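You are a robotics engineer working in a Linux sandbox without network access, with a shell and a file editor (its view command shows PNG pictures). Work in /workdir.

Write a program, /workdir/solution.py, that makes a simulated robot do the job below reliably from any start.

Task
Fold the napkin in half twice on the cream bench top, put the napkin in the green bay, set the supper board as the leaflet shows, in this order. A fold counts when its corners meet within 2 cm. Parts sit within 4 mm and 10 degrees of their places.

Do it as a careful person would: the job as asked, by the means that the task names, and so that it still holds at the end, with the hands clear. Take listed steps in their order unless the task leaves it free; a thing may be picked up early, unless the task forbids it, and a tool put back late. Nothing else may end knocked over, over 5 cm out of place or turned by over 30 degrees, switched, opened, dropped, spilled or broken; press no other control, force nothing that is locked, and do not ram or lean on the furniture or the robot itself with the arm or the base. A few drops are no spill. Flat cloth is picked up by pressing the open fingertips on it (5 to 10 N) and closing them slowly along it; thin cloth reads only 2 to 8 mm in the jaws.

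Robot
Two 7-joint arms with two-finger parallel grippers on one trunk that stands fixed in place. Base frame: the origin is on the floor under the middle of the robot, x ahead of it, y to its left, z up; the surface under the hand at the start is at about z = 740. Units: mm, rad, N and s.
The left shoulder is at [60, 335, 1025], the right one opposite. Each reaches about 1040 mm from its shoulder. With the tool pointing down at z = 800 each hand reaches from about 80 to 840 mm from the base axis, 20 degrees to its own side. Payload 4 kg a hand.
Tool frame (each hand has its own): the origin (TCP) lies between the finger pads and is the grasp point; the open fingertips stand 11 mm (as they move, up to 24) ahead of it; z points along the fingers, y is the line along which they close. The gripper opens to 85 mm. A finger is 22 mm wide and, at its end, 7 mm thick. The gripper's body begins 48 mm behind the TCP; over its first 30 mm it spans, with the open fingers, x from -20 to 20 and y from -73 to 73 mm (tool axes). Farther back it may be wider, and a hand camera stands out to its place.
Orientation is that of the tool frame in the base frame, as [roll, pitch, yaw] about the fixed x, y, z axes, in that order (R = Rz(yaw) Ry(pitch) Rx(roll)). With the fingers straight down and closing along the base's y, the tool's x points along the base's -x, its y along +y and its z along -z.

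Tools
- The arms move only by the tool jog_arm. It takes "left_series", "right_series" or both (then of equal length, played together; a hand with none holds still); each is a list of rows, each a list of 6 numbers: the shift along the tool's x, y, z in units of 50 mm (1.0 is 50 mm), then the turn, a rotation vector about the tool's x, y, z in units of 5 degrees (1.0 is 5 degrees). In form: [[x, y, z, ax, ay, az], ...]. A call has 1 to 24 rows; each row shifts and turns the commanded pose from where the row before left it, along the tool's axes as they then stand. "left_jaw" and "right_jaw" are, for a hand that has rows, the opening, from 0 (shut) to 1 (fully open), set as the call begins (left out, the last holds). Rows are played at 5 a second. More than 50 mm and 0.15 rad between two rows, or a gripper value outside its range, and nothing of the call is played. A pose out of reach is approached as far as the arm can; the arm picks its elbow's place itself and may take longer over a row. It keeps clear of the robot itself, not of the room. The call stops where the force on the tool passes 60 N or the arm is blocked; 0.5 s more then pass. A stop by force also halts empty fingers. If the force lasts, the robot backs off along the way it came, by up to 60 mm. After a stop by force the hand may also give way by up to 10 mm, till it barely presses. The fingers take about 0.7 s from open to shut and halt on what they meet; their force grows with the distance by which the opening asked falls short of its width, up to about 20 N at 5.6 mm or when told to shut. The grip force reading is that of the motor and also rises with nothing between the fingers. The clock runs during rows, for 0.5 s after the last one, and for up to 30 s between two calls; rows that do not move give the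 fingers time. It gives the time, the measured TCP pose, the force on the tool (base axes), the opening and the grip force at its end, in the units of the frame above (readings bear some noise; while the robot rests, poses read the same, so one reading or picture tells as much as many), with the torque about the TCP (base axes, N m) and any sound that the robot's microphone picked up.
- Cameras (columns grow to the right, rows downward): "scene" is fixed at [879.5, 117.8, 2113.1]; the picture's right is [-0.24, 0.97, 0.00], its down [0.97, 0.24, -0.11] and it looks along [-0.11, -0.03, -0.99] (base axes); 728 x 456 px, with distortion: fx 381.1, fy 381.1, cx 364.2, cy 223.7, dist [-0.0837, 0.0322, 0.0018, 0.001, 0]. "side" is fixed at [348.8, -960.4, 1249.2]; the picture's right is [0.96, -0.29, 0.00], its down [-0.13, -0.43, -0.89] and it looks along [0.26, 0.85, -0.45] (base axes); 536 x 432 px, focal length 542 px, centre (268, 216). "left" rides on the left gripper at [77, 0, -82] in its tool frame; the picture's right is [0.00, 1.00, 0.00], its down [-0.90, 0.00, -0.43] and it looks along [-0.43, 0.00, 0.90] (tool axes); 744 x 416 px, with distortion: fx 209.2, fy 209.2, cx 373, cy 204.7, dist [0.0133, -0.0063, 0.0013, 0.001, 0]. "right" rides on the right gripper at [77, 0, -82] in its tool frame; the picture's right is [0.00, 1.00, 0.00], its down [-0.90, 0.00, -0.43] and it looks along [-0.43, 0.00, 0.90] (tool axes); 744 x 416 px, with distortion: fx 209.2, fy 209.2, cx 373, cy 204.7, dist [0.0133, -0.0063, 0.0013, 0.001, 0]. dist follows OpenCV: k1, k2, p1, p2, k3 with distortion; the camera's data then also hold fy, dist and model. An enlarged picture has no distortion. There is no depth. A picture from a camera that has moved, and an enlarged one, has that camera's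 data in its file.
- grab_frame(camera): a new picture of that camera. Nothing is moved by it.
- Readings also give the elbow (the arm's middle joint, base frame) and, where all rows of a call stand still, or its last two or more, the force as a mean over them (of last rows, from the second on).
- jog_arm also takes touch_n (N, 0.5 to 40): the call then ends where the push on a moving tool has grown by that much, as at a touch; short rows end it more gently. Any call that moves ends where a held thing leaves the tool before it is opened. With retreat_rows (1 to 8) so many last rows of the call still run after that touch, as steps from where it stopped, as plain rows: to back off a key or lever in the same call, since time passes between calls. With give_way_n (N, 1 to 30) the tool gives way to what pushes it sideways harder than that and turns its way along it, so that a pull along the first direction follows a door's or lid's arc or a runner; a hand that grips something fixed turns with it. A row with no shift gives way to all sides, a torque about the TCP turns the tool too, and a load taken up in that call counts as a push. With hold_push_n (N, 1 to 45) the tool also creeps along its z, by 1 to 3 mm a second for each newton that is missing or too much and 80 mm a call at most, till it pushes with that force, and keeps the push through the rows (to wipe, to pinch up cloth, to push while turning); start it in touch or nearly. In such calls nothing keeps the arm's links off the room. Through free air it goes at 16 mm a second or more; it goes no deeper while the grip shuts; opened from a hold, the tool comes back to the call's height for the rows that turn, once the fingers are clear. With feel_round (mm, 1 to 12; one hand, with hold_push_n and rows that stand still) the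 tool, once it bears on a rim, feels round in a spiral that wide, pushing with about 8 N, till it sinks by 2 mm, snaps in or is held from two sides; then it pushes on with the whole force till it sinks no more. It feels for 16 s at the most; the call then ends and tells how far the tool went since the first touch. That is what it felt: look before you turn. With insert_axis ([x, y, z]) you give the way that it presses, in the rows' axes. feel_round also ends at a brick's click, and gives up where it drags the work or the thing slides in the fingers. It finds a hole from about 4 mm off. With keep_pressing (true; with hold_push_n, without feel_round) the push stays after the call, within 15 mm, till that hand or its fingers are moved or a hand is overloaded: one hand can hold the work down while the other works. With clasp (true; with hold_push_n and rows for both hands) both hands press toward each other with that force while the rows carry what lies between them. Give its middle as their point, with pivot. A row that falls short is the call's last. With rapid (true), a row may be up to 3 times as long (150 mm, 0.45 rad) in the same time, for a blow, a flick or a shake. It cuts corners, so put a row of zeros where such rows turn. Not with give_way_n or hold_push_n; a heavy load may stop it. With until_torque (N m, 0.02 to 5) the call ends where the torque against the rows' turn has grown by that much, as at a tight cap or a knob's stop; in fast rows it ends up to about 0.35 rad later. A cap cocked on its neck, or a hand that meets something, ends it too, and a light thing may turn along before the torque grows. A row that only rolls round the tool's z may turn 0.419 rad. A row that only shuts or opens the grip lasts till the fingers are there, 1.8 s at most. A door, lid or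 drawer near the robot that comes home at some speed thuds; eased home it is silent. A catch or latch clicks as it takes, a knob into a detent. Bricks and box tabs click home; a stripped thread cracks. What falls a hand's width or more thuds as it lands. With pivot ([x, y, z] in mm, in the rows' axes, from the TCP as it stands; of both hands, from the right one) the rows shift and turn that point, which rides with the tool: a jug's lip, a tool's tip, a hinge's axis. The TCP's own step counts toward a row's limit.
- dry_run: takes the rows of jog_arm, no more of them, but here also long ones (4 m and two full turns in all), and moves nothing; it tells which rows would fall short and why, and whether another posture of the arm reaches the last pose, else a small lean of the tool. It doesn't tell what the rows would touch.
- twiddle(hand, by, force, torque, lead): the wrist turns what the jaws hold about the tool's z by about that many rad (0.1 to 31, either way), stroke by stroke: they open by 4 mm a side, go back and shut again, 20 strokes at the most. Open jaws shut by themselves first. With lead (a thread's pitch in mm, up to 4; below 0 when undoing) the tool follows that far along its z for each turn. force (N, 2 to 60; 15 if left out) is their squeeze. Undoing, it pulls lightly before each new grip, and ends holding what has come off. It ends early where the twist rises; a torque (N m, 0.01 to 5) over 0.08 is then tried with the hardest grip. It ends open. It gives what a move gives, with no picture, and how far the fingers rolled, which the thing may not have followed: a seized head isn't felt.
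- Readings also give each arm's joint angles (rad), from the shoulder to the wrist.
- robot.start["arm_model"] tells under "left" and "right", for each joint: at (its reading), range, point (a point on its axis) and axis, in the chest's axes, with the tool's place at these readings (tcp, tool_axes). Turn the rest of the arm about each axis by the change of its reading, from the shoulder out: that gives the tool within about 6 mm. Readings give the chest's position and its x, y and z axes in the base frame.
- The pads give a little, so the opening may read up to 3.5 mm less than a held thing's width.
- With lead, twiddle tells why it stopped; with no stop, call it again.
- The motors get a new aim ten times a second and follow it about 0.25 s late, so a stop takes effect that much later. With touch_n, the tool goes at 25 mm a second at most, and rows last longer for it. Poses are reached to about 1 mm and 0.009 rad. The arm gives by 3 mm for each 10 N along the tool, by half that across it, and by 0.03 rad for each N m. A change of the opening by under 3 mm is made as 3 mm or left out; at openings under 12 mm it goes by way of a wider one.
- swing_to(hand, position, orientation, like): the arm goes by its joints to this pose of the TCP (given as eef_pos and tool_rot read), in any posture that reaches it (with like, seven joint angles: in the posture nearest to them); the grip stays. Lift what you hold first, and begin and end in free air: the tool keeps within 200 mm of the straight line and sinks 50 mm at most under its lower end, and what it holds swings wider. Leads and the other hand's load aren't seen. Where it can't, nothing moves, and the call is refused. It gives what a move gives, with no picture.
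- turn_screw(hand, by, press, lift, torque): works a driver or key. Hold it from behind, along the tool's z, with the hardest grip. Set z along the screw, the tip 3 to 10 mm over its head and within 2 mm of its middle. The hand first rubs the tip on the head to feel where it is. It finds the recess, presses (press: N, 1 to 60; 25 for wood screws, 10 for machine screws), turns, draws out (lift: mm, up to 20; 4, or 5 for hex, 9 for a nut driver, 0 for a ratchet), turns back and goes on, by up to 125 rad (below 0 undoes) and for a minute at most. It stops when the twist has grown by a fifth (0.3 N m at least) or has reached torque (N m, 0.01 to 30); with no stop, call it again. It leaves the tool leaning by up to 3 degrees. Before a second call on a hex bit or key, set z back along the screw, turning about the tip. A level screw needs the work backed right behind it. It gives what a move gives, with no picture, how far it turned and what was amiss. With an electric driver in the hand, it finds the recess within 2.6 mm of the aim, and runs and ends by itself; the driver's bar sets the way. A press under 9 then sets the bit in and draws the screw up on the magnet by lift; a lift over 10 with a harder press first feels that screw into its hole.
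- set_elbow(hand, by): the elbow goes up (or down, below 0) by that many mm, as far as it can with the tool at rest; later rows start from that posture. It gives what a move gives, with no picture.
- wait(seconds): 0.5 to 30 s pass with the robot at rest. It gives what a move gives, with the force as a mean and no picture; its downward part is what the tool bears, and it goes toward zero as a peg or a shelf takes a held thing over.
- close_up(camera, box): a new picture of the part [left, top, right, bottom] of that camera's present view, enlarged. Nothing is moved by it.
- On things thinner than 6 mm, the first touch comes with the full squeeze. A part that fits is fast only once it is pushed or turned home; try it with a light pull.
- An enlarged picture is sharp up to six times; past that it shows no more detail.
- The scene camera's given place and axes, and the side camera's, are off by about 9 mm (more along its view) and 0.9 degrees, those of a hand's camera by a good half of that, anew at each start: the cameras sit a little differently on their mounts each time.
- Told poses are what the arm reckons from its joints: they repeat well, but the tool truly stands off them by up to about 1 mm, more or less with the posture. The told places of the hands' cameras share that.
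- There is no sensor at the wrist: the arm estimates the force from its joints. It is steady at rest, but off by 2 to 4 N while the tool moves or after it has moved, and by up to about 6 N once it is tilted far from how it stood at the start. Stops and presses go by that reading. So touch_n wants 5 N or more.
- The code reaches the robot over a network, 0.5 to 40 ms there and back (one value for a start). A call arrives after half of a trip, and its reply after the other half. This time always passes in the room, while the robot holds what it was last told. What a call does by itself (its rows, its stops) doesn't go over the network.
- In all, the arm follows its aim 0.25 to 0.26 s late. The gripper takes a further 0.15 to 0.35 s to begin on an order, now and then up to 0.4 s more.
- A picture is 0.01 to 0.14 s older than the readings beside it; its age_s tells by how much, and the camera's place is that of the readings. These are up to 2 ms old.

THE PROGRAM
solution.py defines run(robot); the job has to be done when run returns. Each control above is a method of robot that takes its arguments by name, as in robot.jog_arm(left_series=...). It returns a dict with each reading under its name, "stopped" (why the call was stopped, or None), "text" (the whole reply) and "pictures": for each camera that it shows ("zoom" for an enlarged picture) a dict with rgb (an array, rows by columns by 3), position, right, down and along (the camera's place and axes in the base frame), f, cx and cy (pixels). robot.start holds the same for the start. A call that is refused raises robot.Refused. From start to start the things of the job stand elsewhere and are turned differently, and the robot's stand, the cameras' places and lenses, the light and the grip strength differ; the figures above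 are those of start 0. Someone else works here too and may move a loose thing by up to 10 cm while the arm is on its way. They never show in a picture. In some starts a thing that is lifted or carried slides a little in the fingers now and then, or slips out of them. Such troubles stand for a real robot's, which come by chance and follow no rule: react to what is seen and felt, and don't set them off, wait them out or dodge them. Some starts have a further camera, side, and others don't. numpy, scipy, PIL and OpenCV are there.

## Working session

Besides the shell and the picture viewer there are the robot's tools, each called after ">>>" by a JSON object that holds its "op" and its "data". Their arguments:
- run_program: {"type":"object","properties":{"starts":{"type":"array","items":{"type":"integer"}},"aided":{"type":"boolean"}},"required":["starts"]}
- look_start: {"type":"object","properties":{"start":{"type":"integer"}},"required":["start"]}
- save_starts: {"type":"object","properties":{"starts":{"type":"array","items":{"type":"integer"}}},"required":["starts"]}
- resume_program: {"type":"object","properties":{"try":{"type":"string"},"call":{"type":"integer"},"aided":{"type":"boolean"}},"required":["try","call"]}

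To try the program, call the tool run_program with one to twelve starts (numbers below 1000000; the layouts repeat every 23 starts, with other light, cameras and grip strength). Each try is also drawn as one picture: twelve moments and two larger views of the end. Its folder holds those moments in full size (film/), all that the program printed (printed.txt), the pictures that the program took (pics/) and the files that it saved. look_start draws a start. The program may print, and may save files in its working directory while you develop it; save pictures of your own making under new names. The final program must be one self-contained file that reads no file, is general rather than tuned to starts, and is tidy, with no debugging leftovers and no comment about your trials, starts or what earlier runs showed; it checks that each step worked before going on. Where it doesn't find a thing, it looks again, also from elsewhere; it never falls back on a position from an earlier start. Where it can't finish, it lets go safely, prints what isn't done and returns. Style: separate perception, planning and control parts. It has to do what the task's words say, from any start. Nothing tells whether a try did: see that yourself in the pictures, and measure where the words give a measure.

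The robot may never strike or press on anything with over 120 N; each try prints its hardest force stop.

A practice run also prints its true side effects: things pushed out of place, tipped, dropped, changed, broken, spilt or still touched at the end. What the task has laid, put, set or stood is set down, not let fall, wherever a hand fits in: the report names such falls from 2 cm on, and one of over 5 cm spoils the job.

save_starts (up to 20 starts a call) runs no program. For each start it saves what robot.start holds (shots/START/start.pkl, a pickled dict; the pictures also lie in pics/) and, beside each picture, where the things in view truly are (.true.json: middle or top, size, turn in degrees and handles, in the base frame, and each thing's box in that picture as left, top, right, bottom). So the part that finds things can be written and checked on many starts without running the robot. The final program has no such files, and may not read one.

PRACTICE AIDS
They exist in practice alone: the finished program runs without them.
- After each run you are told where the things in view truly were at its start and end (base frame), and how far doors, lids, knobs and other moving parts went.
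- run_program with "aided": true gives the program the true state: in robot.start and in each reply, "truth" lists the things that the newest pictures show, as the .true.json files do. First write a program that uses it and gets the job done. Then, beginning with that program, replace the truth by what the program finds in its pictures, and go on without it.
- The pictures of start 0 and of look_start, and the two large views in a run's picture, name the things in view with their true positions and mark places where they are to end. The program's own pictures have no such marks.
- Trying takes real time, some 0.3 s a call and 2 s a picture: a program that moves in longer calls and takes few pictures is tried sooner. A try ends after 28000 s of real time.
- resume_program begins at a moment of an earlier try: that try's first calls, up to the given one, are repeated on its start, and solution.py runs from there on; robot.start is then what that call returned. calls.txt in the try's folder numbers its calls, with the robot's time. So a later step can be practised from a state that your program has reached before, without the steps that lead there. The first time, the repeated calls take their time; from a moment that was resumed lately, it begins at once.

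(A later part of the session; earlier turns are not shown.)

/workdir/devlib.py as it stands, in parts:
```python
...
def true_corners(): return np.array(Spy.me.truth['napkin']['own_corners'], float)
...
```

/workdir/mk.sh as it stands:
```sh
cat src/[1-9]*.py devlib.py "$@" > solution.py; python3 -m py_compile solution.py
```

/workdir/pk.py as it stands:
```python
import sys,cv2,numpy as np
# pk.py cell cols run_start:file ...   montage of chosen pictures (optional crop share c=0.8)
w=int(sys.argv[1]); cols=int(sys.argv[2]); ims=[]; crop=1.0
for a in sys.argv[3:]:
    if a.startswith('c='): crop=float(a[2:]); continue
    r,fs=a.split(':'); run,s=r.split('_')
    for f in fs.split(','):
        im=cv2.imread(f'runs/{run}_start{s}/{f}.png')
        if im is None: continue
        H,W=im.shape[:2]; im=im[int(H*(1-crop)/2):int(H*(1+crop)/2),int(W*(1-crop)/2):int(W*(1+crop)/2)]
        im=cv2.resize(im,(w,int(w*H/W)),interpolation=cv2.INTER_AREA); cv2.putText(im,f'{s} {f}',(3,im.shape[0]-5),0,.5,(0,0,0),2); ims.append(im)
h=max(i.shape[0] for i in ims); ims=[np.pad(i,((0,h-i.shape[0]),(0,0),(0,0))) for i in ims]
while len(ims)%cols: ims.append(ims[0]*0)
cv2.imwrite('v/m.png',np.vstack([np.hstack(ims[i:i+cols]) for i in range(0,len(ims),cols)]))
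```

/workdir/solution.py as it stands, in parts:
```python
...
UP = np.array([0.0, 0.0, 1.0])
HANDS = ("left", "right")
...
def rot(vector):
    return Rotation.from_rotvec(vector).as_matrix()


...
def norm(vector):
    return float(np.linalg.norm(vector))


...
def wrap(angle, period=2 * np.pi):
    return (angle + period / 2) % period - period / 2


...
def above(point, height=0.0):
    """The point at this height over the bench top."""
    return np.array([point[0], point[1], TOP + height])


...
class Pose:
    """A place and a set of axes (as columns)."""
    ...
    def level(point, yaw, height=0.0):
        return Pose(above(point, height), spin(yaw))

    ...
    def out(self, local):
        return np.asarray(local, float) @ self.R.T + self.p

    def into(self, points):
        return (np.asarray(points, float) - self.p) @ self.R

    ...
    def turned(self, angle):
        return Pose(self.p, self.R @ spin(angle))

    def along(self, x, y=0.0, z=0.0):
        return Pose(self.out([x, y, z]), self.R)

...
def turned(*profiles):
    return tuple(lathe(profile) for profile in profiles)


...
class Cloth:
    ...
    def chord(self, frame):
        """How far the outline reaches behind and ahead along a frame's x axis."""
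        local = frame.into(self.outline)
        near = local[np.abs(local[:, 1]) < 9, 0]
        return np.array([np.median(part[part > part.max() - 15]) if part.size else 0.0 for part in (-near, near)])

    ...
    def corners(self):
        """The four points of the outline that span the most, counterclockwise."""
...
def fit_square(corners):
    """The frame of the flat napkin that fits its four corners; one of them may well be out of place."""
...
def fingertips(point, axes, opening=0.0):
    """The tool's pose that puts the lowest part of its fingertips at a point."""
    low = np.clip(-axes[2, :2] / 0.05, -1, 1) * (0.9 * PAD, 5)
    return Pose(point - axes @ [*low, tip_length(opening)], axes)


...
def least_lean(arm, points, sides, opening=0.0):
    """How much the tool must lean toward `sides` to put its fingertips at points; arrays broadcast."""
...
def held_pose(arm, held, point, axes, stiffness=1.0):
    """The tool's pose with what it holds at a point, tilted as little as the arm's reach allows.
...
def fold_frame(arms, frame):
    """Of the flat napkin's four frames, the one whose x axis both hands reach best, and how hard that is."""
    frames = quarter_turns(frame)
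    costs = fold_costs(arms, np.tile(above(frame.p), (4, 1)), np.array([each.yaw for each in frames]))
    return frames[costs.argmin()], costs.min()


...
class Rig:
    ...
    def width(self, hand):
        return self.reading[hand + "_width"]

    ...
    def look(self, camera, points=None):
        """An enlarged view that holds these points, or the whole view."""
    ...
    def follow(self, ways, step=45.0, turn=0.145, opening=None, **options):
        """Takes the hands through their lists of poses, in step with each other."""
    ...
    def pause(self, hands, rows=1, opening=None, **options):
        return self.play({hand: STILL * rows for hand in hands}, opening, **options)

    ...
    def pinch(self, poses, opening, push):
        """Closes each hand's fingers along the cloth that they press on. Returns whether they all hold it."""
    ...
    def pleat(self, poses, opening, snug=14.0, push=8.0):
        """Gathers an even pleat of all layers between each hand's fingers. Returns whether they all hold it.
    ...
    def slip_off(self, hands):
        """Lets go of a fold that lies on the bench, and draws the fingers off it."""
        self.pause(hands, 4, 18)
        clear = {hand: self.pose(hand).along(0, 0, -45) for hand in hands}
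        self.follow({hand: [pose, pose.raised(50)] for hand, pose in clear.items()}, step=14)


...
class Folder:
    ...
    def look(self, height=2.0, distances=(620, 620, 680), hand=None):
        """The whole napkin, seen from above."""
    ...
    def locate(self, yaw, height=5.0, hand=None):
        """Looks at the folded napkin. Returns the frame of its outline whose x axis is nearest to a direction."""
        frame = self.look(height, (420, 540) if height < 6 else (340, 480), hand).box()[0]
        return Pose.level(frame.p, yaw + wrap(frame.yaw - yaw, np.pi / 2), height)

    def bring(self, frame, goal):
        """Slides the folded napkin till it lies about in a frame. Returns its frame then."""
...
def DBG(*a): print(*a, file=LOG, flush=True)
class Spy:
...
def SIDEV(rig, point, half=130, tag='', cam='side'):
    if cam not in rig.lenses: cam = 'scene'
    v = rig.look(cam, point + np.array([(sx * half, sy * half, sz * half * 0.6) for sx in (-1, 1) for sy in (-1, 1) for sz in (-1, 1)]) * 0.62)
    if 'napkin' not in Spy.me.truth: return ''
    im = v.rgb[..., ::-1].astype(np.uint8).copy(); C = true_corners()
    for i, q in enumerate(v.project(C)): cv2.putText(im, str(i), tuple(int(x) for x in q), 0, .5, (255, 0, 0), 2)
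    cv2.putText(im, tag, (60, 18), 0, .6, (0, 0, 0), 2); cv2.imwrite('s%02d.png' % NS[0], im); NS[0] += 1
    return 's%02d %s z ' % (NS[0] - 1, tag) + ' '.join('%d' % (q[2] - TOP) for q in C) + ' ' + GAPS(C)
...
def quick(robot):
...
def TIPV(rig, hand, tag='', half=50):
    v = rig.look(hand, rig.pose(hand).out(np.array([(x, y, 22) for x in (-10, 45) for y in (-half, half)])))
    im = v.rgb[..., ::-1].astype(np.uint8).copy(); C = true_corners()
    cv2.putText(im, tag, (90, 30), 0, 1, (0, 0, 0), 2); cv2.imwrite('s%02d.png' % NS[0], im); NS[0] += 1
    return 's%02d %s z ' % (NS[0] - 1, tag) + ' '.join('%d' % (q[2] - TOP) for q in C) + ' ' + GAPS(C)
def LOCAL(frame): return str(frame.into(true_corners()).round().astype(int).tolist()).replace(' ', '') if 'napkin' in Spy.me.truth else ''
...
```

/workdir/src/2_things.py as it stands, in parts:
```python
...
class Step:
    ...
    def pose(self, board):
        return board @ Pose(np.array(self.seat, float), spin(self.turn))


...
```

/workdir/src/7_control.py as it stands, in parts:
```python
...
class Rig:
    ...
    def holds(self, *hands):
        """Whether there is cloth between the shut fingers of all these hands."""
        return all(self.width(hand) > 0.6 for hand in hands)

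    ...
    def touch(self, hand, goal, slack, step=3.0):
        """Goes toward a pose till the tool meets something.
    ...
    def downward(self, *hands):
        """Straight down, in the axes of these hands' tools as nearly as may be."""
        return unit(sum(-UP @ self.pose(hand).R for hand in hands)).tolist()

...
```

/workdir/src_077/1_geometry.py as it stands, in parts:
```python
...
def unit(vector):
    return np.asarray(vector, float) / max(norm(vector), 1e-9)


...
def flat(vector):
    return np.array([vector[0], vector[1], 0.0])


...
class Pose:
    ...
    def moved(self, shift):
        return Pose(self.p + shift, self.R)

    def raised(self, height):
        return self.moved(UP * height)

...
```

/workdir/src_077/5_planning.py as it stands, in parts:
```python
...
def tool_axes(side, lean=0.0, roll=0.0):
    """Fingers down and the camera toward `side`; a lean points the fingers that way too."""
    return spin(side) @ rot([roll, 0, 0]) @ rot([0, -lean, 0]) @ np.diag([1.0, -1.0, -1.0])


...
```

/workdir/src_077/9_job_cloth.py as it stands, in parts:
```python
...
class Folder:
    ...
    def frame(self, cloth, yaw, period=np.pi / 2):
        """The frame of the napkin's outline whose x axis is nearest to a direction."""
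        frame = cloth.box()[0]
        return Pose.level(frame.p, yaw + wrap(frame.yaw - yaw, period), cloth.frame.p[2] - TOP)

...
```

View /workdir/v/m.png

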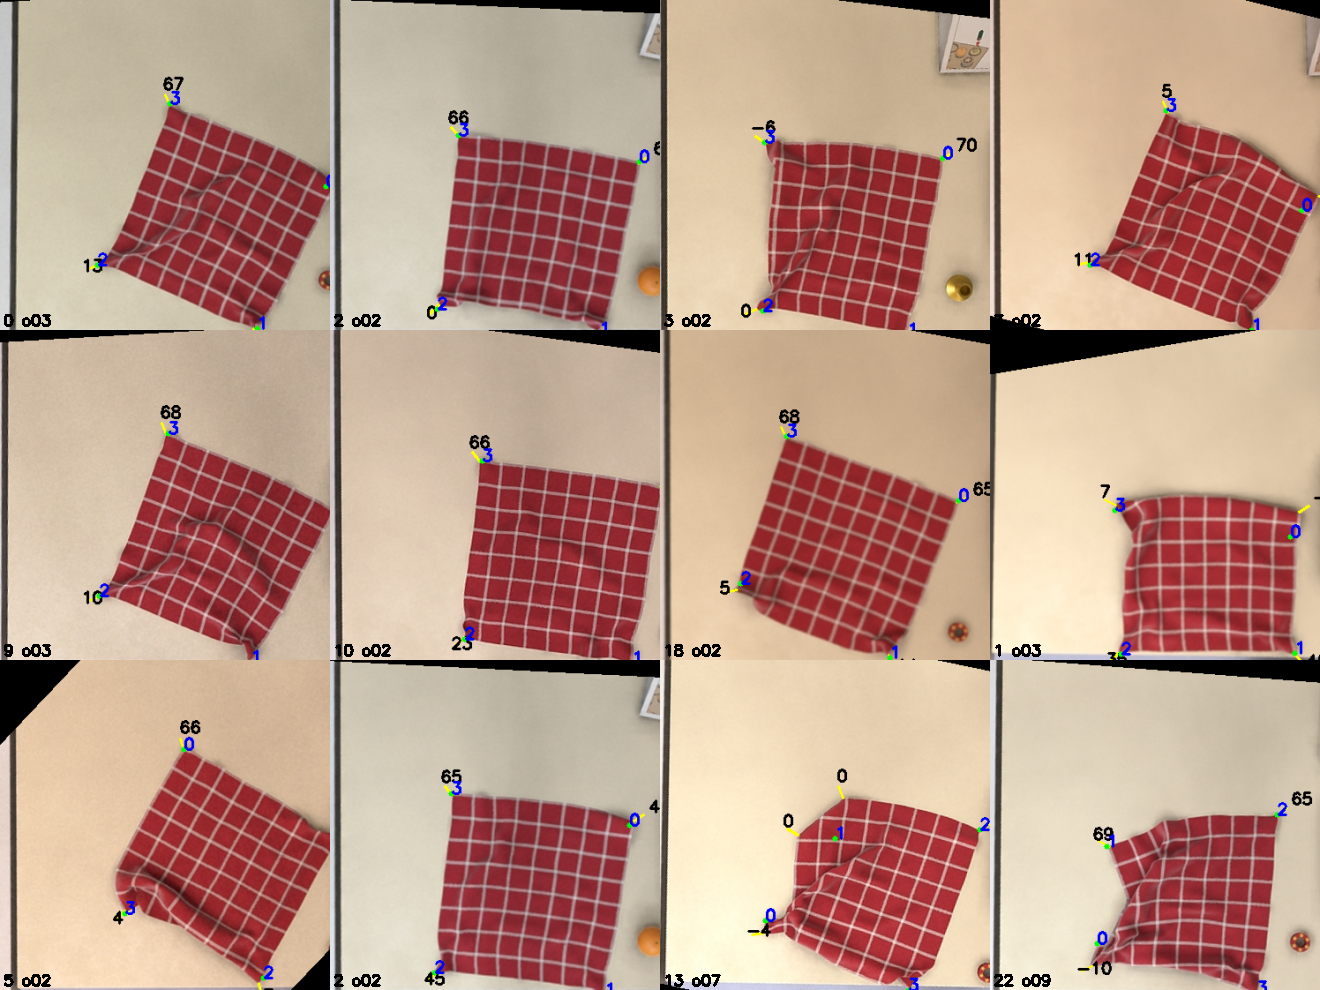

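```bash
cd /workdir; cp -r src src_079; cat > e80.py <<'E'
def hem_take(f, frame, side, reach, xs, flap, opening, kind='pinch', push=8):
    rig = f.rig
    marks = [above(frame.out([x, side * (reach - flap), 0])) for x in xs]
    leans = [float(least_lean(arm, m, np.array(frame.yaw), opening)) for arm, m in zip(f.arms, marks)]
    leans[0] = max(leans)
    pinches = [fingertips(m, tool_axes(frame.yaw, l)) for m, l in zip(marks, leans)]
    DBG('take', np.degrees(leans), LOCAL(frame))
    if kind == 'pinch': rig.pinch(dict(zip(f.hands, pinches)), opening, push)
    else: rig.pleat(dict(zip(f.hands, pinches)), opening, 14, push)
    return marks, pinches
def page(f, frame, side, marks, pinches, run, spread=0):
    rig = f.rig; back = -side * frame.R[:, 1]
    marks2 = [m + s * spread / 2 * frame.R[:, 0] for m, s in zip(marks, (-1, 1))]
    stages = ([(0.1, 40, 0)], [(0.25, 85, 0.1), (0.5, 108, 0.3)], [(0.7, 92, 0.5), (0.87, 55, 0.7)], [(0.96, 28, 0.7), (1, 18, 0.7)])
    for k, st in enumerate(stages):
        rig.follow({h: [held_pose(arm, p.into(m), m2 + back * run * s + UP * z, rot(t * np.cross(UP, back)) @ p.R, 4) for s, z, t in st]
                    for h, arm, p, m, m2 in zip(f.hands, f.arms, pinches, marks, marks2)}, step=16, turn=0.08)
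        rig.pause(HANDS, 2)
        DBG(' at', k, [rig.width(h) for h in f.hands], SIDEV(rig, above(np.mean(marks, 0) + back * run * st[-1][0], st[-1][1] / 2), 200), LOCAL(frame))
        if k == 0: DBG('  ', TIPV(rig, f.hands[1]), TIPV(rig, f.hands[0]))
    rig.slip_off(HANDS)
    DBG(' off', SIDEV(rig, above(np.mean(marks, 0) + back * run, 10), 200), LOCAL(frame))
def run(robot):
    rig, f = quick(robot)
    cloth = f.look(); frame, effort = fold_frame(f.arms, fit_square(cloth.corners()))
    DBG('effort', effort, f.place.bench.into(frame.p), np.degrees(wrap(frame.yaw - f.place.bench.yaw)))
    side = min((-1, 1), key=lambda s: norm(frame.out([-130, s * 140, 0]) - f.arms[0].shoulder))
    reach = np.mean([cloth.chord(frame.along(x).turned(side * np.pi / 2))[1] for x in (-120, 120)])
    other_reach = np.mean([cloth.chord(frame.along(x).turned(side * np.pi / 2))[0] for x in (-120, 120)])
    a, w = 18, 30
    marks, pinches = hem_take(f, frame, side, reach, (-128, 128), a, w)
    page(f, frame, side, marks, pinches, reach + other_reach - 2 * a - w - 3)
    f.middle = frame.p; strip = f.locate(frame.yaw - side * np.pi / 2); DBG('FOLD1', Spy.me.n, LOCAL(frame))
    goal = Pose.level(frame.p, min((frame.yaw, frame.yaw + np.pi), key=lambda y: abs(wrap(y - strip.yaw)) - 0.1 * (y == frame.yaw)), 5)
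    strip = f.bring(strip, goal); DBG('TURNED', Spy.me.n, LOCAL(strip))
    fr = Pose.level(strip.p, frame.yaw + wrap(strip.yaw - frame.yaw, np.pi)); cloth = f.cloth
    r = np.mean([cloth.chord(fr.along(x).turned(side * np.pi / 2)) for x in (-50, 50)], 0)
    a, w = 26, 42
    marks, pinches = hem_take(f, fr, side, r[1], (-52, 52), a, w, 'pleat')
    page(f, fr, side, marks, pinches, r.sum() - 2 * a - w - 3)
    f.middle = fr.p; f.locate(fr.yaw, 8); DBG('FOLD2', Spy.me.n, LOCAL(fr))
E
sh mk.sh e80.py; python3 -c "import ast;ast.parse(open('solution.py').read())"; sed -n 1,200p src/5_planning.py | head -110
```

```text
# ======================================================================================
# Planning
# ======================================================================================

OPENING = 85.0
WRIST = 310.0       # from the TCP back to the wrist
REACH = 715.0       # the farthest that the wrist should be from the shoulder
PAD = 11.0          # half a finger's width
HOVER = 75.0        # how far over its grasp a hand stops to look
SPARE = 12.0        # how much wider than a part the fingers open


def tip_length(opening):
    """How far the fingertips stand ahead of the TCP."""
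    return float(np.interp(opening, (0, 25, 42, 64, 85), (23.9, 23.9, 22.0, 17.6, 11.0)))


def tool_axes(side, lean=0.0, roll=0.0):
    """Fingers down and the camera toward `side`; a lean points the fingers that way too."""
    return spin(side) @ rot([roll, 0, 0]) @ rot([0, -lean, 0]) @ np.diag([1.0, -1.0, -1.0])


class Arm:
    """What an arm can reach."""

    def __init__(self, model, chest):
        self.shoulder = np.array(model["point"][1]) + chest
        self.roll_sign = np.sign(np.dot(model["axis"][6], model["tool_axes"][2]))

    def stretch(self, pose):
        return norm(pose.out([0, 0, -WRIST]) - self.shoulder)

    def reaches(self, *poses):
        return all(self.stretch(pose) < REACH for pose in poses)

    def outward(self, point):
        return bearing(point - self.shoulder)

    def way(self, start, goal, last_joint):
        """Poses from start to goal that roll the wrist the way which keeps it off its stops."""
        change = Rotation.from_matrix(start.R.T @ goal.R).as_quat()
        twist = wrap(2 * np.arctan2(change[2], change[3]))
        swing = rotvec(start.R.T @ goal.R @ spin(-twist))
        drift = wrap(self.outward(goal.p) - self.outward(start.p))
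        twist = min((twist, twist - np.sign(twist) * 2 * np.pi),
                    key=lambda turn: abs(last_joint + self.roll_sign * (turn + drift)))
        count = int(1 + np.hypot(twist, norm(swing)) / 0.28)
        return [Pose(start.p + share * (goal.p - start.p), start.R @ rot(share * swing) @ spin(share * twist))
                for share in np.arange(1, count + 1) / count]

    def rest_pose(self):
        side = np.sign(self.shoulder[1]) * 0.75
        return Pose(above(self.shoulder + 370 * toward(side), 360), tool_axes(side, 0.2))

    def vantage(self, camera, point, distance, turn=0.0, lean=0.44, aim=0.12):
        """A tool pose whose camera faces the point from about this far, leaning as much as it must."""
        side = self.outward(point)
        for extra in np.arange(0, 0.9, 0.04):
            axes = rot(-(lean + extra) * toward(side + np.pi / 2)) @ tool_axes(side + turn)
            sight = axes @ camera.R @ unit([0, -aim, 1])
            pose = Pose(point - distance * sight - axes @ camera.p, axes)
            if self.reaches(pose):
                break
        while not self.reaches(pose):
            pose = pose.moved(-10 * toward(side))
        return pose


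def gripper_points(opening):
    """Points on the outside of the fingers, the gripper's body and the camera, in the tool frame."""
    tip, half = tip_length(opening), opening / 2
    sections = [(PAD, half, tip), (PAD, half + 7, tip), (PAD, half + 12, tip - 12), (PAD, half + 13, tip - 30),
                (18, half + 28, tip - 48), (20, 25, -48), (20, 73, -55), (38, 60, -90)]
    points = [(sx * x, sy * y, z) for x, y, z in sections for sx in (-1, 0, 1) for sy in (-1, 1)]
    points += [(x, y, z) for x, z in ((50, -72), (75, -64), (100, -72)) for y in (-24, 0, 24)]
    return np.array(points, float)


def columns(part):
    """Rows of x, y, radius and top z of upright cylinders that hold a part."""
    kind, pose = part.kind, part.pose
    if kind is CARROT:
        centres = pose.out([(x, 0, 9) for x in np.linspace(-45, 45, 7)])
        return np.c_[centres[:, :2], np.linspace(15, 10, 7), centres[:, 2] + np.linspace(17, 7, 7)]
    centres = pose.out([(0, 0, h) for h in np.linspace(0, kind.height, 4)])
    top = centres[:, 2].max() + kind.radius * norm(pose.R[:2, 2])
    return np.c_[centres[:, :2], np.full(4, kind.radius), np.full(4, top)]


class Surroundings:
    """The things that a hand has to keep clear of."""

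    def __init__(self, bench, board, parts):
        self.bench, self.board = bench, board
        self.columns = np.vstack([np.array([[0.0, 0.0, 0.0, 0.0]])] + [columns(part) for part in parts])

    def clearance(self, points):
        """The least distance from these points to the parts, the board and its bay."""
        aside = np.linalg.norm(points[:, None, :2] - self.columns[:, :2], axis=2) - self.columns[:, 2]
        least = np.maximum(aside, points[:, None, 2] - self.columns[:, 3]).min()
        local = self.board.into(points)
        for middle, half, top in (((0, 0), BOARD_HALF, DECK - 4), (BAY_MIDDLE[:2], (BAY_HALF + 6,) * 2, BAY_WALL + 6)):
            aside = (np.abs(local[:, :2] - middle) - half).max(1)
            least = min(least, np.maximum(aside, local[:, 2] - top).min())
        return float(least)

    def cost(self, points):
        """Grows as the points come near a thing, or near the leaflet at the back of the bench."""
        local = self.bench.into(points)
        beyond = max(0.0, np.max(local[:, 0] - 0.3 * local[:, 2]) - 30)
```

>>> {"op": "resume_program", "data": {"try": "051_start0", "call": 120, "aided": true}}

```text
start 0: the program ran to its end; ended at 370 s after 101 calls; force stops 0; side effects: none; picture: runs/080_start0/film.png
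truly, at the start (base frame, mm): napkin middle [689.0, 391.0, 754.0], its own corners [[719.0, 417.0, 740.0], [767.0, 352.0, 741.0], [667.0, 270.0, 744.0], [620.0, 516.0, 741.0]], 35% lying open; cream bench top top [840.0, 130.0, 740.0], turned -90.0 degrees; green bay top [730.0, 60.0, 752.0], turned -90.0 degrees; milk bottle middle [681.0, -400.0, 786.0], turned -165.0 degrees; candle holder middle [556.0, 103.0, 757.0], turned 154.0 degrees; clementine middle [570.0, 15.0, 760.0], turned -110.0 degrees; mince pie middle [563.0, -109.0, 751.0], turned -1.0 degrees; mince pie middle [565.0, -211.0, 751.0], turned -168.0 degrees; candle middle [641.0, -319.0, 766.0], turned 61.0 degrees; candle ring middle [579.0, 197.0, 744.0], turned -71.0 degrees; carrot middle [768.0, -303.0, 749.0], turned 20.0 degrees; candle rest middle [555.0, -290.0, 748.0], turned -90.0 degrees; supper board middle [730.0, -40.0, 753.0], turned -90.0 degrees
truly, at the end (base frame, mm): napkin middle [724.0, 390.0, 747.0], its own corners [[873.0, 395.0, 741.0], [815.0, 343.0, 749.0], [593.0, 309.0, 741.0], [787.0, 477.0, 758.0]], 36% lying open; cream bench top top [840.0, 130.0, 740.0], turned -90.0 degrees; green bay top [730.0, 60.0, 752.0], turned -90.0 degrees; milk bottle middle [681.0, -400.0, 786.0], turned -165.0 degrees; candle holder middle [556.0, 103.0, 757.0], turned 154.0 degrees; clementine middle [570.0, 15.0, 760.0], turned -110.0 degrees; mince pie middle [563.0, -109.0, 751.0], turned -1.0 degrees; mince pie middle [565.0, -211.0, 751.0], turned -168.0 degrees; candle middle [641.0, -319.0, 766.0], turned 61.0 degrees; candle ring middle [579.0, 197.0, 744.0], turned -71.0 degrees; carrot middle [768.0, -303.0, 749.0], turned 20.0 degrees
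```

```bash
cd /workdir; cut -c1-260 runs/080_start0/log.txt; python3 pk.py 372 4 080_0:s00,s01,s02,s03,s04,s05,s06,s07,s08,s09,s10,s11,s12,s13 c=0.7 080_0:o01,o02
```

```text
o00 t227 n8 0.93  box 300 302 | -91,70,2 -366,209,-2 -235,486,7 44,350,5 
effort 0.135 [-162.3  280.6    0. ] 63.825770536192785
take [20.1  0. ] [[-158,-157,2],[-154,151,-2],[152,156,7],[153,-155,5]]
   press 1.05 [(array([1.4, 1.2, 0.6]), [-1.6, -1.1, 8.2], 20), (array([1.3, 0.3, 0.9]), [-0.8, -1.6, 8.0], 0)]
  pinch [('right', 2.1, 3.5), ('left', 0.0, 16.4)]
 at 0 [2.1, 0.0] s00  z 1 61 2 4  [[-168,-145,1],[-137,123,61],[142,162,2],[145,-152,4]]
   s01  z 1 61 2 4  s02  z 1 61 2 4 
 at 1 [2.1, 0.0] s03  z 2 127 4 4  [[-167,-148,2],[-142,33,127],[71,151,4],[146,-145,4]]
 at 2 [2.1, 0.0] s04  z 2 72 3 4  [[-167,-148,2],[-143,-53,72],[43,138,3],[146,-145,4]]
 at 3 [2.1, 0.0] s05  z 2 35 4 4 10:77 [[-168,-150,2],[-145,-84,35],[28,123,4],[146,-145,4]]
 off s06  z 2 20 4 4 10:73 [[-168,-150,2],[-159,-80,20],[28,123,4],[146,-145,4]]
o01 t281 n40 0.59  box 218 300 | -102,64,2 -161,103,20 -260,360,4 32,348,4 10:73
FOLD1 40 [[-168,-150,2],[-159,-80,20],[28,123,4],[146,-145,4]]
   press 0.5 [(array([ 0.9,  0.2, -3. ]), [-0.9, 0.7, 3.1], 0)]
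o02 t296 n49 0.52  box 215 276 | 33,267,1 -19,215,16 -294,208,4 -143,449,4 10:75
   press -0.5 [(array([-0.6, -0. , -2.7]), [-0.6, 0.4, 3.5], 0)]
o03 t308 n58 0.53  box 217 279 | 33,266,1 -21,215,16 -294,205,4 -152,451,5 10:76
   press 0.1 [(array([ 0.6,  0.8, -3.2]), [-1.6, -0.7, 3.6], 0)]
o04 t320 n67 0.53  box 217 282 | 33,266,2 -22,215,15 -294,204,4 -159,454,5 10:76
TURNED 67 [[116,-145,-3],[41,-138,10],[-150,56,-1],[126,124,0]]
take [43.  0.] [[116,-145,2],[41,-138,15],[-150,56,4],[126,124,5]]
   press 0.35 [(array([3.4, 2.7, 0.6]), [-2.0, -0.6, 4.9], 43), (array([ 0. ,  0.3, -0.8]), [-0.8, 1.0, 8.3], 0)]
  pleat [('right', 2.3, 19.4), ('left', 2.1, 19.4)]
 at 0 [2.3, 2.1] s07  z 2 9 7 43 10:78 [[115,-146,2],[37,-138,9],[-149,79,7],[116,121,43]]
   s08  z 2 9 7 43 10:78 s09  z 2 9 7 43 10:78
 at 1 [2.3, 2.1] s10  z 2 8 59 99 10:77 [[115,-146,2],[38,-138,8],[-134,64,59],[120,35,99]]
 at 2 [2.3, 2.1] s11  z 1 8 2 52 10:78 [[115,-146,1],[37,-138,8],[-123,-7,2],[123,-5,52]]
 at 3 [2.3, 2.1] s12  z 1 8 2 19 10:78 [[115,-146,1],[37,-138,8],[-136,4,2],[121,-14,19]]
 off s13  z 1 9 1 18 10:78 [[115,-146,1],[37,-138,9],[-137,4,1],[118,-27,18]]
o05 t370 n101 0.32  box 178 217 | 33,265,1 -25,213,9 -247,179,1 -53,347,18 10:78
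FOLD2 101 [[115,-146,1],[37,-138,9],[-137,4,1],[118,-27,18]]
```

View /workdir/v/m.png

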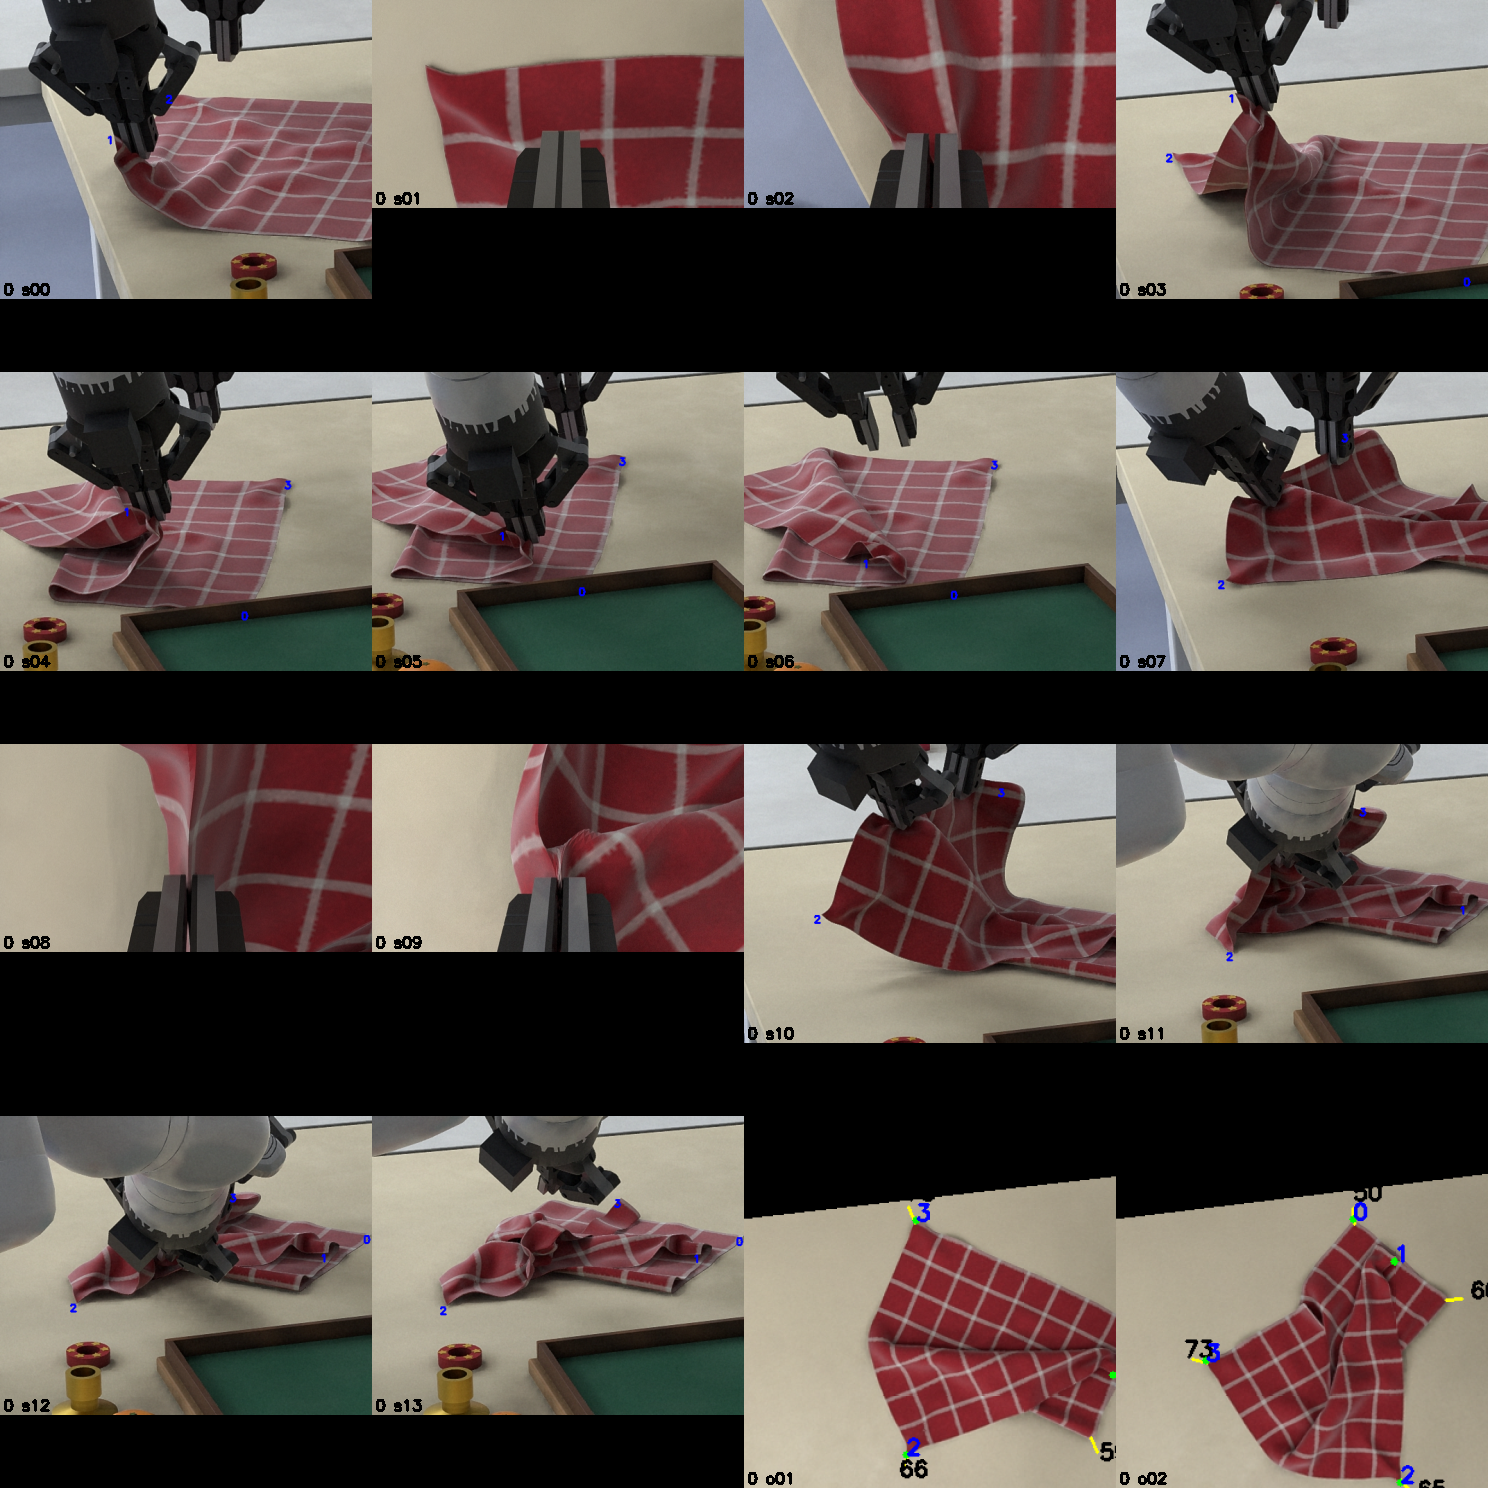

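```bash
cd /workdir; python3 - <<'E'
s=open('e80.py').read()
s=s.replace("""    if kind == 'pinch': rig.pinch(dict(zip(f.hands, pinches)), opening, push)
    else: rig.pleat(dict(zip(f.hands, pinches)), opening, 14, push)
""","""    todo = dict(zip(f.hands, pinches))
    for k in range(3):
        if kind == 'pinch': rig.pinch(todo, opening + 4 * k, push)
        else: rig.pleat(todo, opening + 4 * k, 14, push)
        todo = {h: p for h, p in todo.items() if not rig.holds(h)}
        if not todo: break
""")
s=s.replace("""    DBG(' off', SIDEV(rig, above(np.mean(marks, 0) + back * run, 10), 200), LOCAL(frame))
""","""    DBG(' off', SIDEV(rig, above(np.mean(marks, 0) + back * run, 10), 200), LOCAL(frame))
    def at(d, z): return {h: [held_pose(arm, p.into(m), m2 + back * (run + d) + UP * z, p.R, 4)] for h, arm, p, m, m2 in zip(f.hands, f.arms, pinches, marks, marks2)}
    rig.follow(at(-25, 45), opening=0); rig.follow(at(-25, level), step=12); rig.follow(at(45, level), step=10); rig.follow(at(55, 60))
    DBG(' brushed', SIDEV(rig, above(np.mean(marks, 0) + back * run, 10), 200), LOCAL(frame))
""").replace("run, spread=0)","run, level, spread=0)").replace("- w - 3)\n    f.middle = frame.p","- w + 5, 9)\n    f.middle = frame.p").replace("- w - 3)\n    f.middle = fr.p","- w + 5, 15)\n    f.middle = fr.p")
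s=s.replace("a, w = 18, 30","a, w = 22, 38")
s=s.replace("SIDEV(rig, above(np.mean(marks, 0) + back * run * st[-1][0], st[-1][1] / 2), 200), LOCAL","k != 2 and SIDEV(rig, above(np.mean(marks, 0) + back * run * st[-1][0], st[-1][1] / 2), 200), LOCAL")
s=s.replace("        if k == 0: DBG('  ', TIPV(rig, f.hands[1]), TIPV(rig, f.hands[0]))\n","        if k == 0: DBG('  ', TIPV(rig, f.hands[1]))\n")
open('e80.py','w').write(s)
E
sh mk.sh e80.py
```

```text
(no output)
```

>>> {"op": "resume_program", "data": {"try": "051_start0", "call": 120, "aided": true}}

```text
start 0: the program ran to its end; ended at 362 s after 89 calls; force stops 0; side effects: none; picture: runs/081_start0/film.png
truly, at the start (base frame, mm): napkin middle [689.0, 391.0, 754.0], its own corners [[719.0, 417.0, 740.0], [767.0, 352.0, 741.0], [667.0, 270.0, 744.0], [620.0, 516.0, 741.0]], 35% lying open; cream bench top top [840.0, 130.0, 740.0], turned -90.0 degrees; green bay top [730.0, 60.0, 752.0], turned -90.0 degrees; milk bottle middle [681.0, -400.0, 786.0], turned -165.0 degrees; candle holder middle [556.0, 103.0, 757.0], turned 154.0 degrees; clementine middle [570.0, 15.0, 760.0], turned -110.0 degrees; mince pie middle [563.0, -109.0, 751.0], turned -1.0 degrees; mince pie middle [565.0, -211.0, 751.0], turned -168.0 degrees; candle middle [641.0, -319.0, 766.0], turned 61.0 degrees; candle ring middle [579.0, 197.0, 744.0], turned -71.0 degrees; carrot middle [768.0, -303.0, 749.0], turned 20.0 degrees; candle rest middle [555.0, -290.0, 748.0], turned -90.0 degrees; supper board middle [730.0, -40.0, 753.0], turned -90.0 degrees
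truly, at the end (base frame, mm): napkin middle [735.0, 378.0, 745.0], its own corners [[834.0, 400.0, 742.0], [809.0, 360.0, 758.0], [801.0, 355.0, 758.0], [833.0, 406.0, 757.0]], 25% lying open; cream bench top top [840.0, 130.0, 740.0], turned -90.0 degrees; green bay top [730.0, 60.0, 752.0], turned -90.0 degrees; milk bottle middle [681.0, -400.0, 786.0], turned -165.0 degrees; candle holder middle [556.0, 103.0, 757.0], turned 154.0 degrees; clementine middle [570.0, 15.0, 760.0], turned -110.0 degrees; mince pie middle [563.0, -109.0, 751.0], turned -1.0 degrees; mince pie middle [565.0, -211.0, 751.0], turned -168.0 degrees; candle middle [641.0, -319.0, 766.0], turned 61.0 degrees; candle ring middle [579.0, 197.0, 744.0], turned -71.0 degrees; carrot middle [768.0, -303.0, 749.0], turned 20.0 degrees
```

```bash
cd /workdir; grep -v press runs/081_start0/log.txt | cut -c1-200 ; python3 pk.py 372 4 081_0:s00,s01,s02,s03,s04,s05,s06,s07,s08,s09,s10,s11
```

```text
o00 t227 n8 0.93  box 300 302 | -91,70,2 -366,209,-2 -235,486,7 44,350,5 
effort 0.135 [-162.8  280.7    0. ] 63.758752160105566
take [20.1  0. ] [[-157,-158,2],[-154,151,-2],[152,155,7],[154,-155,5]]
  pinch [('right', 2.1, 20.2), ('left', 2.3, 5.5)]
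 at 0 [2.1, 2.3] s00  z 2 54 14 5  [[-154,-147,2],[-149,112,54],[146,116,14],[159,-137,5]]
   s01  z 2 54 14 5 
 at 1 [2.1, 2.3] s02  z 2 121 84 5  [[-153,-148,2],[-149,25,121],[146,30,84],[159,-137,5]]
 at 2 [2.1, 2.3] False [[-153,-148,2],[-149,-59,67],[147,-60,29],[159,-137,6]]
 at 3 [2.1, 2.3] s03  z 1 29 5 7 10:66 32:69 [[-153,-148,1],[-150,-88,29],[145,-72,5],[159,-140,7]]
 off s04  z 2 24 9 7 10:45 32:71 [[-153,-148,2],[-151,-109,24],[139,-72,9],[159,-140,7]]
 brushed s05  z 2 23 9 5 10:43 32:66 [[-153,-148,2],[-152,-110,23],[141,-77,9],[159,-140,5]]
o01 t286 n43 0.45  box 145 307 | -98,78,2 -131,96,23 -32,373,9 33,361,5 10:43 32:66
FOLD1 43 [[-153,-148,2],[-152,-110,23],[141,-77,9],[159,-140,5]]
o02 t300 n52 0.45  box 145 308 | 12,266,2 -11,234,24 -274,366,9 -252,430,5 10:45 32:68
TURNED 52 [[79,-155,-3],[40,-153,19],[10,140,4],[76,156,0]]
take [37.2  0. ] [[79,-155,2],[40,-153,24],[10,140,9],[76,156,5]]
  pleat [('right', 4.8, 2.4), ('left', 8.5, 11.9)]
 at 0 [2.1, 4.4] s06  z 2 23 48 27 10:42 32:56 [[73,-138,2],[37,-135,23],[18,118,48],[70,119,27]]
   s07  z 2 23 48 27 10:42 32:56
 at 1 [2.1, 4.4] s08  z 2 23 120 99 10:42 32:58 [[73,-138,2],[37,-135,23],[19,26,120],[72,29,99]]
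 at 2 [2.1, 4.4] False [[73,-138,2],[36,-136,23],[19,-52,64],[73,-52,46]]
 at 3 [2.1, 4.4] s09  z 2 23 27 9 10:46 21:60 30:59 31:74 32:57 [[73,-138,2],[31,-138,23],[19,-79,27],[73,-79,9]]
 off s10  z 2 20 26 11 10:50 20:59 21:18 30:50 31:69 32:64 [[73,-138,2],[26,-137,20],[21,-122,26],[73,-89,11]]
 brushed s11  z 2 18 18 17 10:50 20:58 21:9 30:16 31:52 32:60 [[73,-138,2],[25,-138,18],[17,-134,18],[77,-134,17]]
o03 t362 n89 0.23  box 149 150 | -6,270,2 -31,230,18 -39,225,18 -7,276,17 10:50 20:58 21:9 30:16 31:52 32:60
FOLD2 89 [[73,-138,2],[25,-138,18],[17,-134,18],[77,-134,17]]
```

View /workdir/v/m.png

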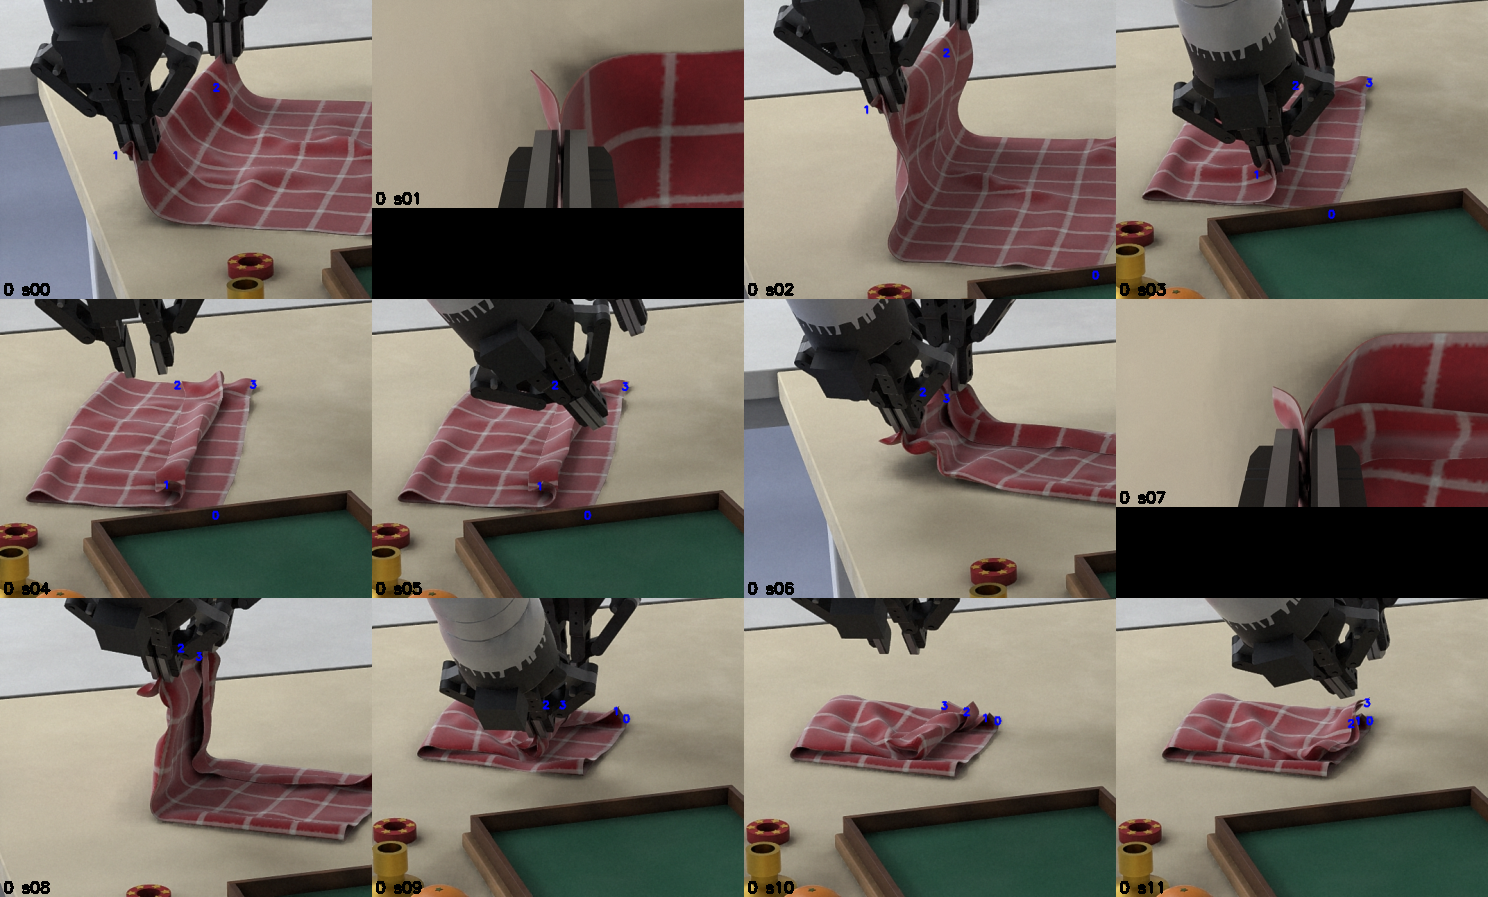

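```bash
cd /workdir
python3 - <<'E'
s=open('e80.py').read()
lib=s[:s.index('def run(')]
open('e82.py','w').write(lib+'''
def lay_fold(f, frame, side, marks, pinches, a, w, b, top, tag=''):
    rig = f.rig; out = side * frame.R[:, 1]; Lf = 308 - a - w / 2
    def go(points, step=20):
        rig.follow({h: [held_pose(arm, p.into(m), q[i], p.R, 4) for q in points] for i, (h, arm, p, m) in enumerate(zip(f.hands, f.arms, pinches, marks))}, step=step, turn=0.08)
    def path(stops): return [[m + out * (u - 70) + UP * z for m in marks] for u, z in stops]
    go(path([(50, 40), (0, 160), (-20, Lf + 25), (45, Lf + 25)]), 25); rig.pause(HANDS, 3)
    DBG(' hang', [rig.width(h) for h in f.hands], SIDEV(rig, above(np.mean(marks, 0), 150), 330), LOCAL(frame))
    go(path([(5, Lf + 2), (-45, Lf - 12), (-105, 0.75 * Lf), (-160, 0.52 * Lf), (-210, 90)]), 18); rig.pause(HANDS, 2)
    DBG(' laid', SIDEV(rig, above(np.mean(marks, 0) - 150 * out, 40), 260), LOCAL(frame))
    def targets():
        C = true_corners(); low = [i for i in range(4) if i not in top]; P = sorted(C[low], key=lambda c: frame.into(c)[0])
        along = unit(flat(P[1] - P[0])); o = np.cross(UP, along) * side; mid = above(np.mean(P, 0)); half = norm(marks[1] - marks[0]) / 2
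        return [mid + s * half * along - o * (a + w / 2) for s in (-1, 1)], o
    T, o = targets()
    go([[t + o * u + UP * z for t in T] for u, z in ((-115, 100), (-60, 80), (-20, 40))], 16); rig.pause(HANDS, 2)
    DBG(' near', SIDEV(rig, above(np.mean(T, 0), 20), 200), LOCAL(frame))
    T, o = targets()
    go([[t + o * u + UP * z for t in T] for u, z in ((-4, 22), (0, 14))], 10)
    for h in f.hands: rig.touch(h, rig.pose(h).raised(-22), 20)
    hold = dict(hold_push_n=5, insert_axis=rig.downward(*HANDS)); rig.pause(HANDS, 2, **hold)
    DBG(' down', [(rig.pose(h).out(p.into(m)) - t).round(1) for h, p, m, t in zip(f.hands, pinches, marks, T)], SIDEV(rig, above(np.mean(T, 0), 10), 200), LOCAL(frame))
    last = 2
    for width in np.linspace(14, w + 6, 5):
        rig.follow({h: [rig.pose(h).moved(o * (width - last) / 2)] for h in HANDS}, step=(width - last) / 4 + 0.01, opening=width, **hold); last = width
    rig.follow({h: [rig.pose(h).raised(70)] for h in HANDS}, step=20)
    DBG(' off', SIDEV(rig, above(np.mean(T, 0), 10), 200), LOCAL(frame))
    return np.mean(T, 0) - 30 * o
def run(robot):
    rig, f = quick(robot)
    cloth = f.look(); frame, effort = fold_frame(f.arms, fit_square(cloth.corners()))
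    side = min((-1, 1), key=lambda s: norm(frame.out([-130, s * 140, 0]) - f.arms[0].shoulder))
    reach = np.mean([cloth.chord(frame.along(x).turned(side * np.pi / 2))[1] for x in (-120, 120)])
    a, w = 26, 38
    top = [i for i, c in enumerate(frame.into(true_corners())) if c[1] * side > 0]
    marks, pinches = hem_take(f, frame, side, reach, (-131, 131), a, w)
    f.middle = lay_fold(f, frame, side, marks, pinches, a, w, 23, top)
    strip = f.locate(frame.yaw + side * np.pi / 2); DBG('FOLD1', Spy.me.n, LOCAL(frame))
    goal = Pose.level(frame.p, min((frame.yaw, frame.yaw + np.pi), key=lambda y: abs(wrap(y - strip.yaw)) - 0.1 * (y == frame.yaw)), 5)
    strip = f.bring(strip, goal); DBG('TURNED', Spy.me.n, LOCAL(strip))
    fr = Pose.level(strip.p, frame.yaw + wrap(strip.yaw - frame.yaw, np.pi)); cloth = f.cloth
    r = np.mean([cloth.chord(fr.along(x).turned(side * np.pi / 2)) for x in (-50, 50)], 0)
    a, w = 26, 42
    marks, pinches = hem_take(f, fr, side, r[1], (-54, 54), a, w, 'pleat')
    page(f, fr, side, marks, pinches, r.sum() - 2 * a - w + 5, 13)
    f.middle = fr.p; f.locate(fr.yaw, 8); DBG('FOLD2', Spy.me.n, LOCAL(fr))
''')
E
sh mk.sh e82.py
```

```text
(no output)
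```

>>> {"op": "resume_program", "data": {"try": "051_start0", "call": 120, "aided": true}}

```text
start 0: the program ran to its end; ended at 369 s after 92 calls; force stops 0; side effects: none; picture: runs/082_start0/film.png
truly, at the start (base frame, mm): napkin middle [689.0, 391.0, 754.0], its own corners [[719.0, 417.0, 740.0], [767.0, 352.0, 741.0], [667.0, 270.0, 744.0], [620.0, 516.0, 741.0]], 35% lying open; cream bench top top [840.0, 130.0, 740.0], turned -90.0 degrees; green bay top [730.0, 60.0, 752.0], turned -90.0 degrees; milk bottle middle [681.0, -400.0, 786.0], turned -165.0 degrees; candle holder middle [556.0, 103.0, 757.0], turned 154.0 degrees; clementine middle [570.0, 15.0, 760.0], turned -110.0 degrees; mince pie middle [563.0, -109.0, 751.0], turned -1.0 degrees; mince pie middle [565.0, -211.0, 751.0], turned -168.0 degrees; candle middle [641.0, -319.0, 766.0], turned 61.0 degrees; candle ring middle [579.0, 197.0, 744.0], turned -71.0 degrees; carrot middle [768.0, -303.0, 749.0], turned 20.0 degrees; candle rest middle [555.0, -290.0, 748.0], turned -90.0 degrees; supper board middle [730.0, -40.0, 753.0], turned -90.0 degrees
truly, at the end (base frame, mm): napkin middle [749.0, 382.0, 746.0], its own corners [[786.0, 442.0, 744.0], [844.0, 395.0, 753.0], [812.0, 384.0, 742.0], [839.0, 437.0, 741.0]], 25% lying open; cream bench top top [840.0, 130.0, 740.0], turned -90.0 degrees; green bay top [730.0, 60.0, 752.0], turned -90.0 degrees; milk bottle middle [681.0, -400.0, 786.0], turned -165.0 degrees; candle holder middle [556.0, 103.0, 757.0], turned 154.0 degrees; clementine middle [570.0, 15.0, 760.0], turned -110.0 degrees; mince pie middle [563.0, -109.0, 751.0], turned -1.0 degrees; mince pie middle [565.0, -211.0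, 751.0], turned -168.0 degrees; candle middle [641.0, -319.0, 766.0], turned 61.0 degrees; candle ring middle [579.0, 197.0, 744.0], turned -71.0 degrees; carrot middle [768.0, -303.0, 749.0], turned 20.0 degrees
```

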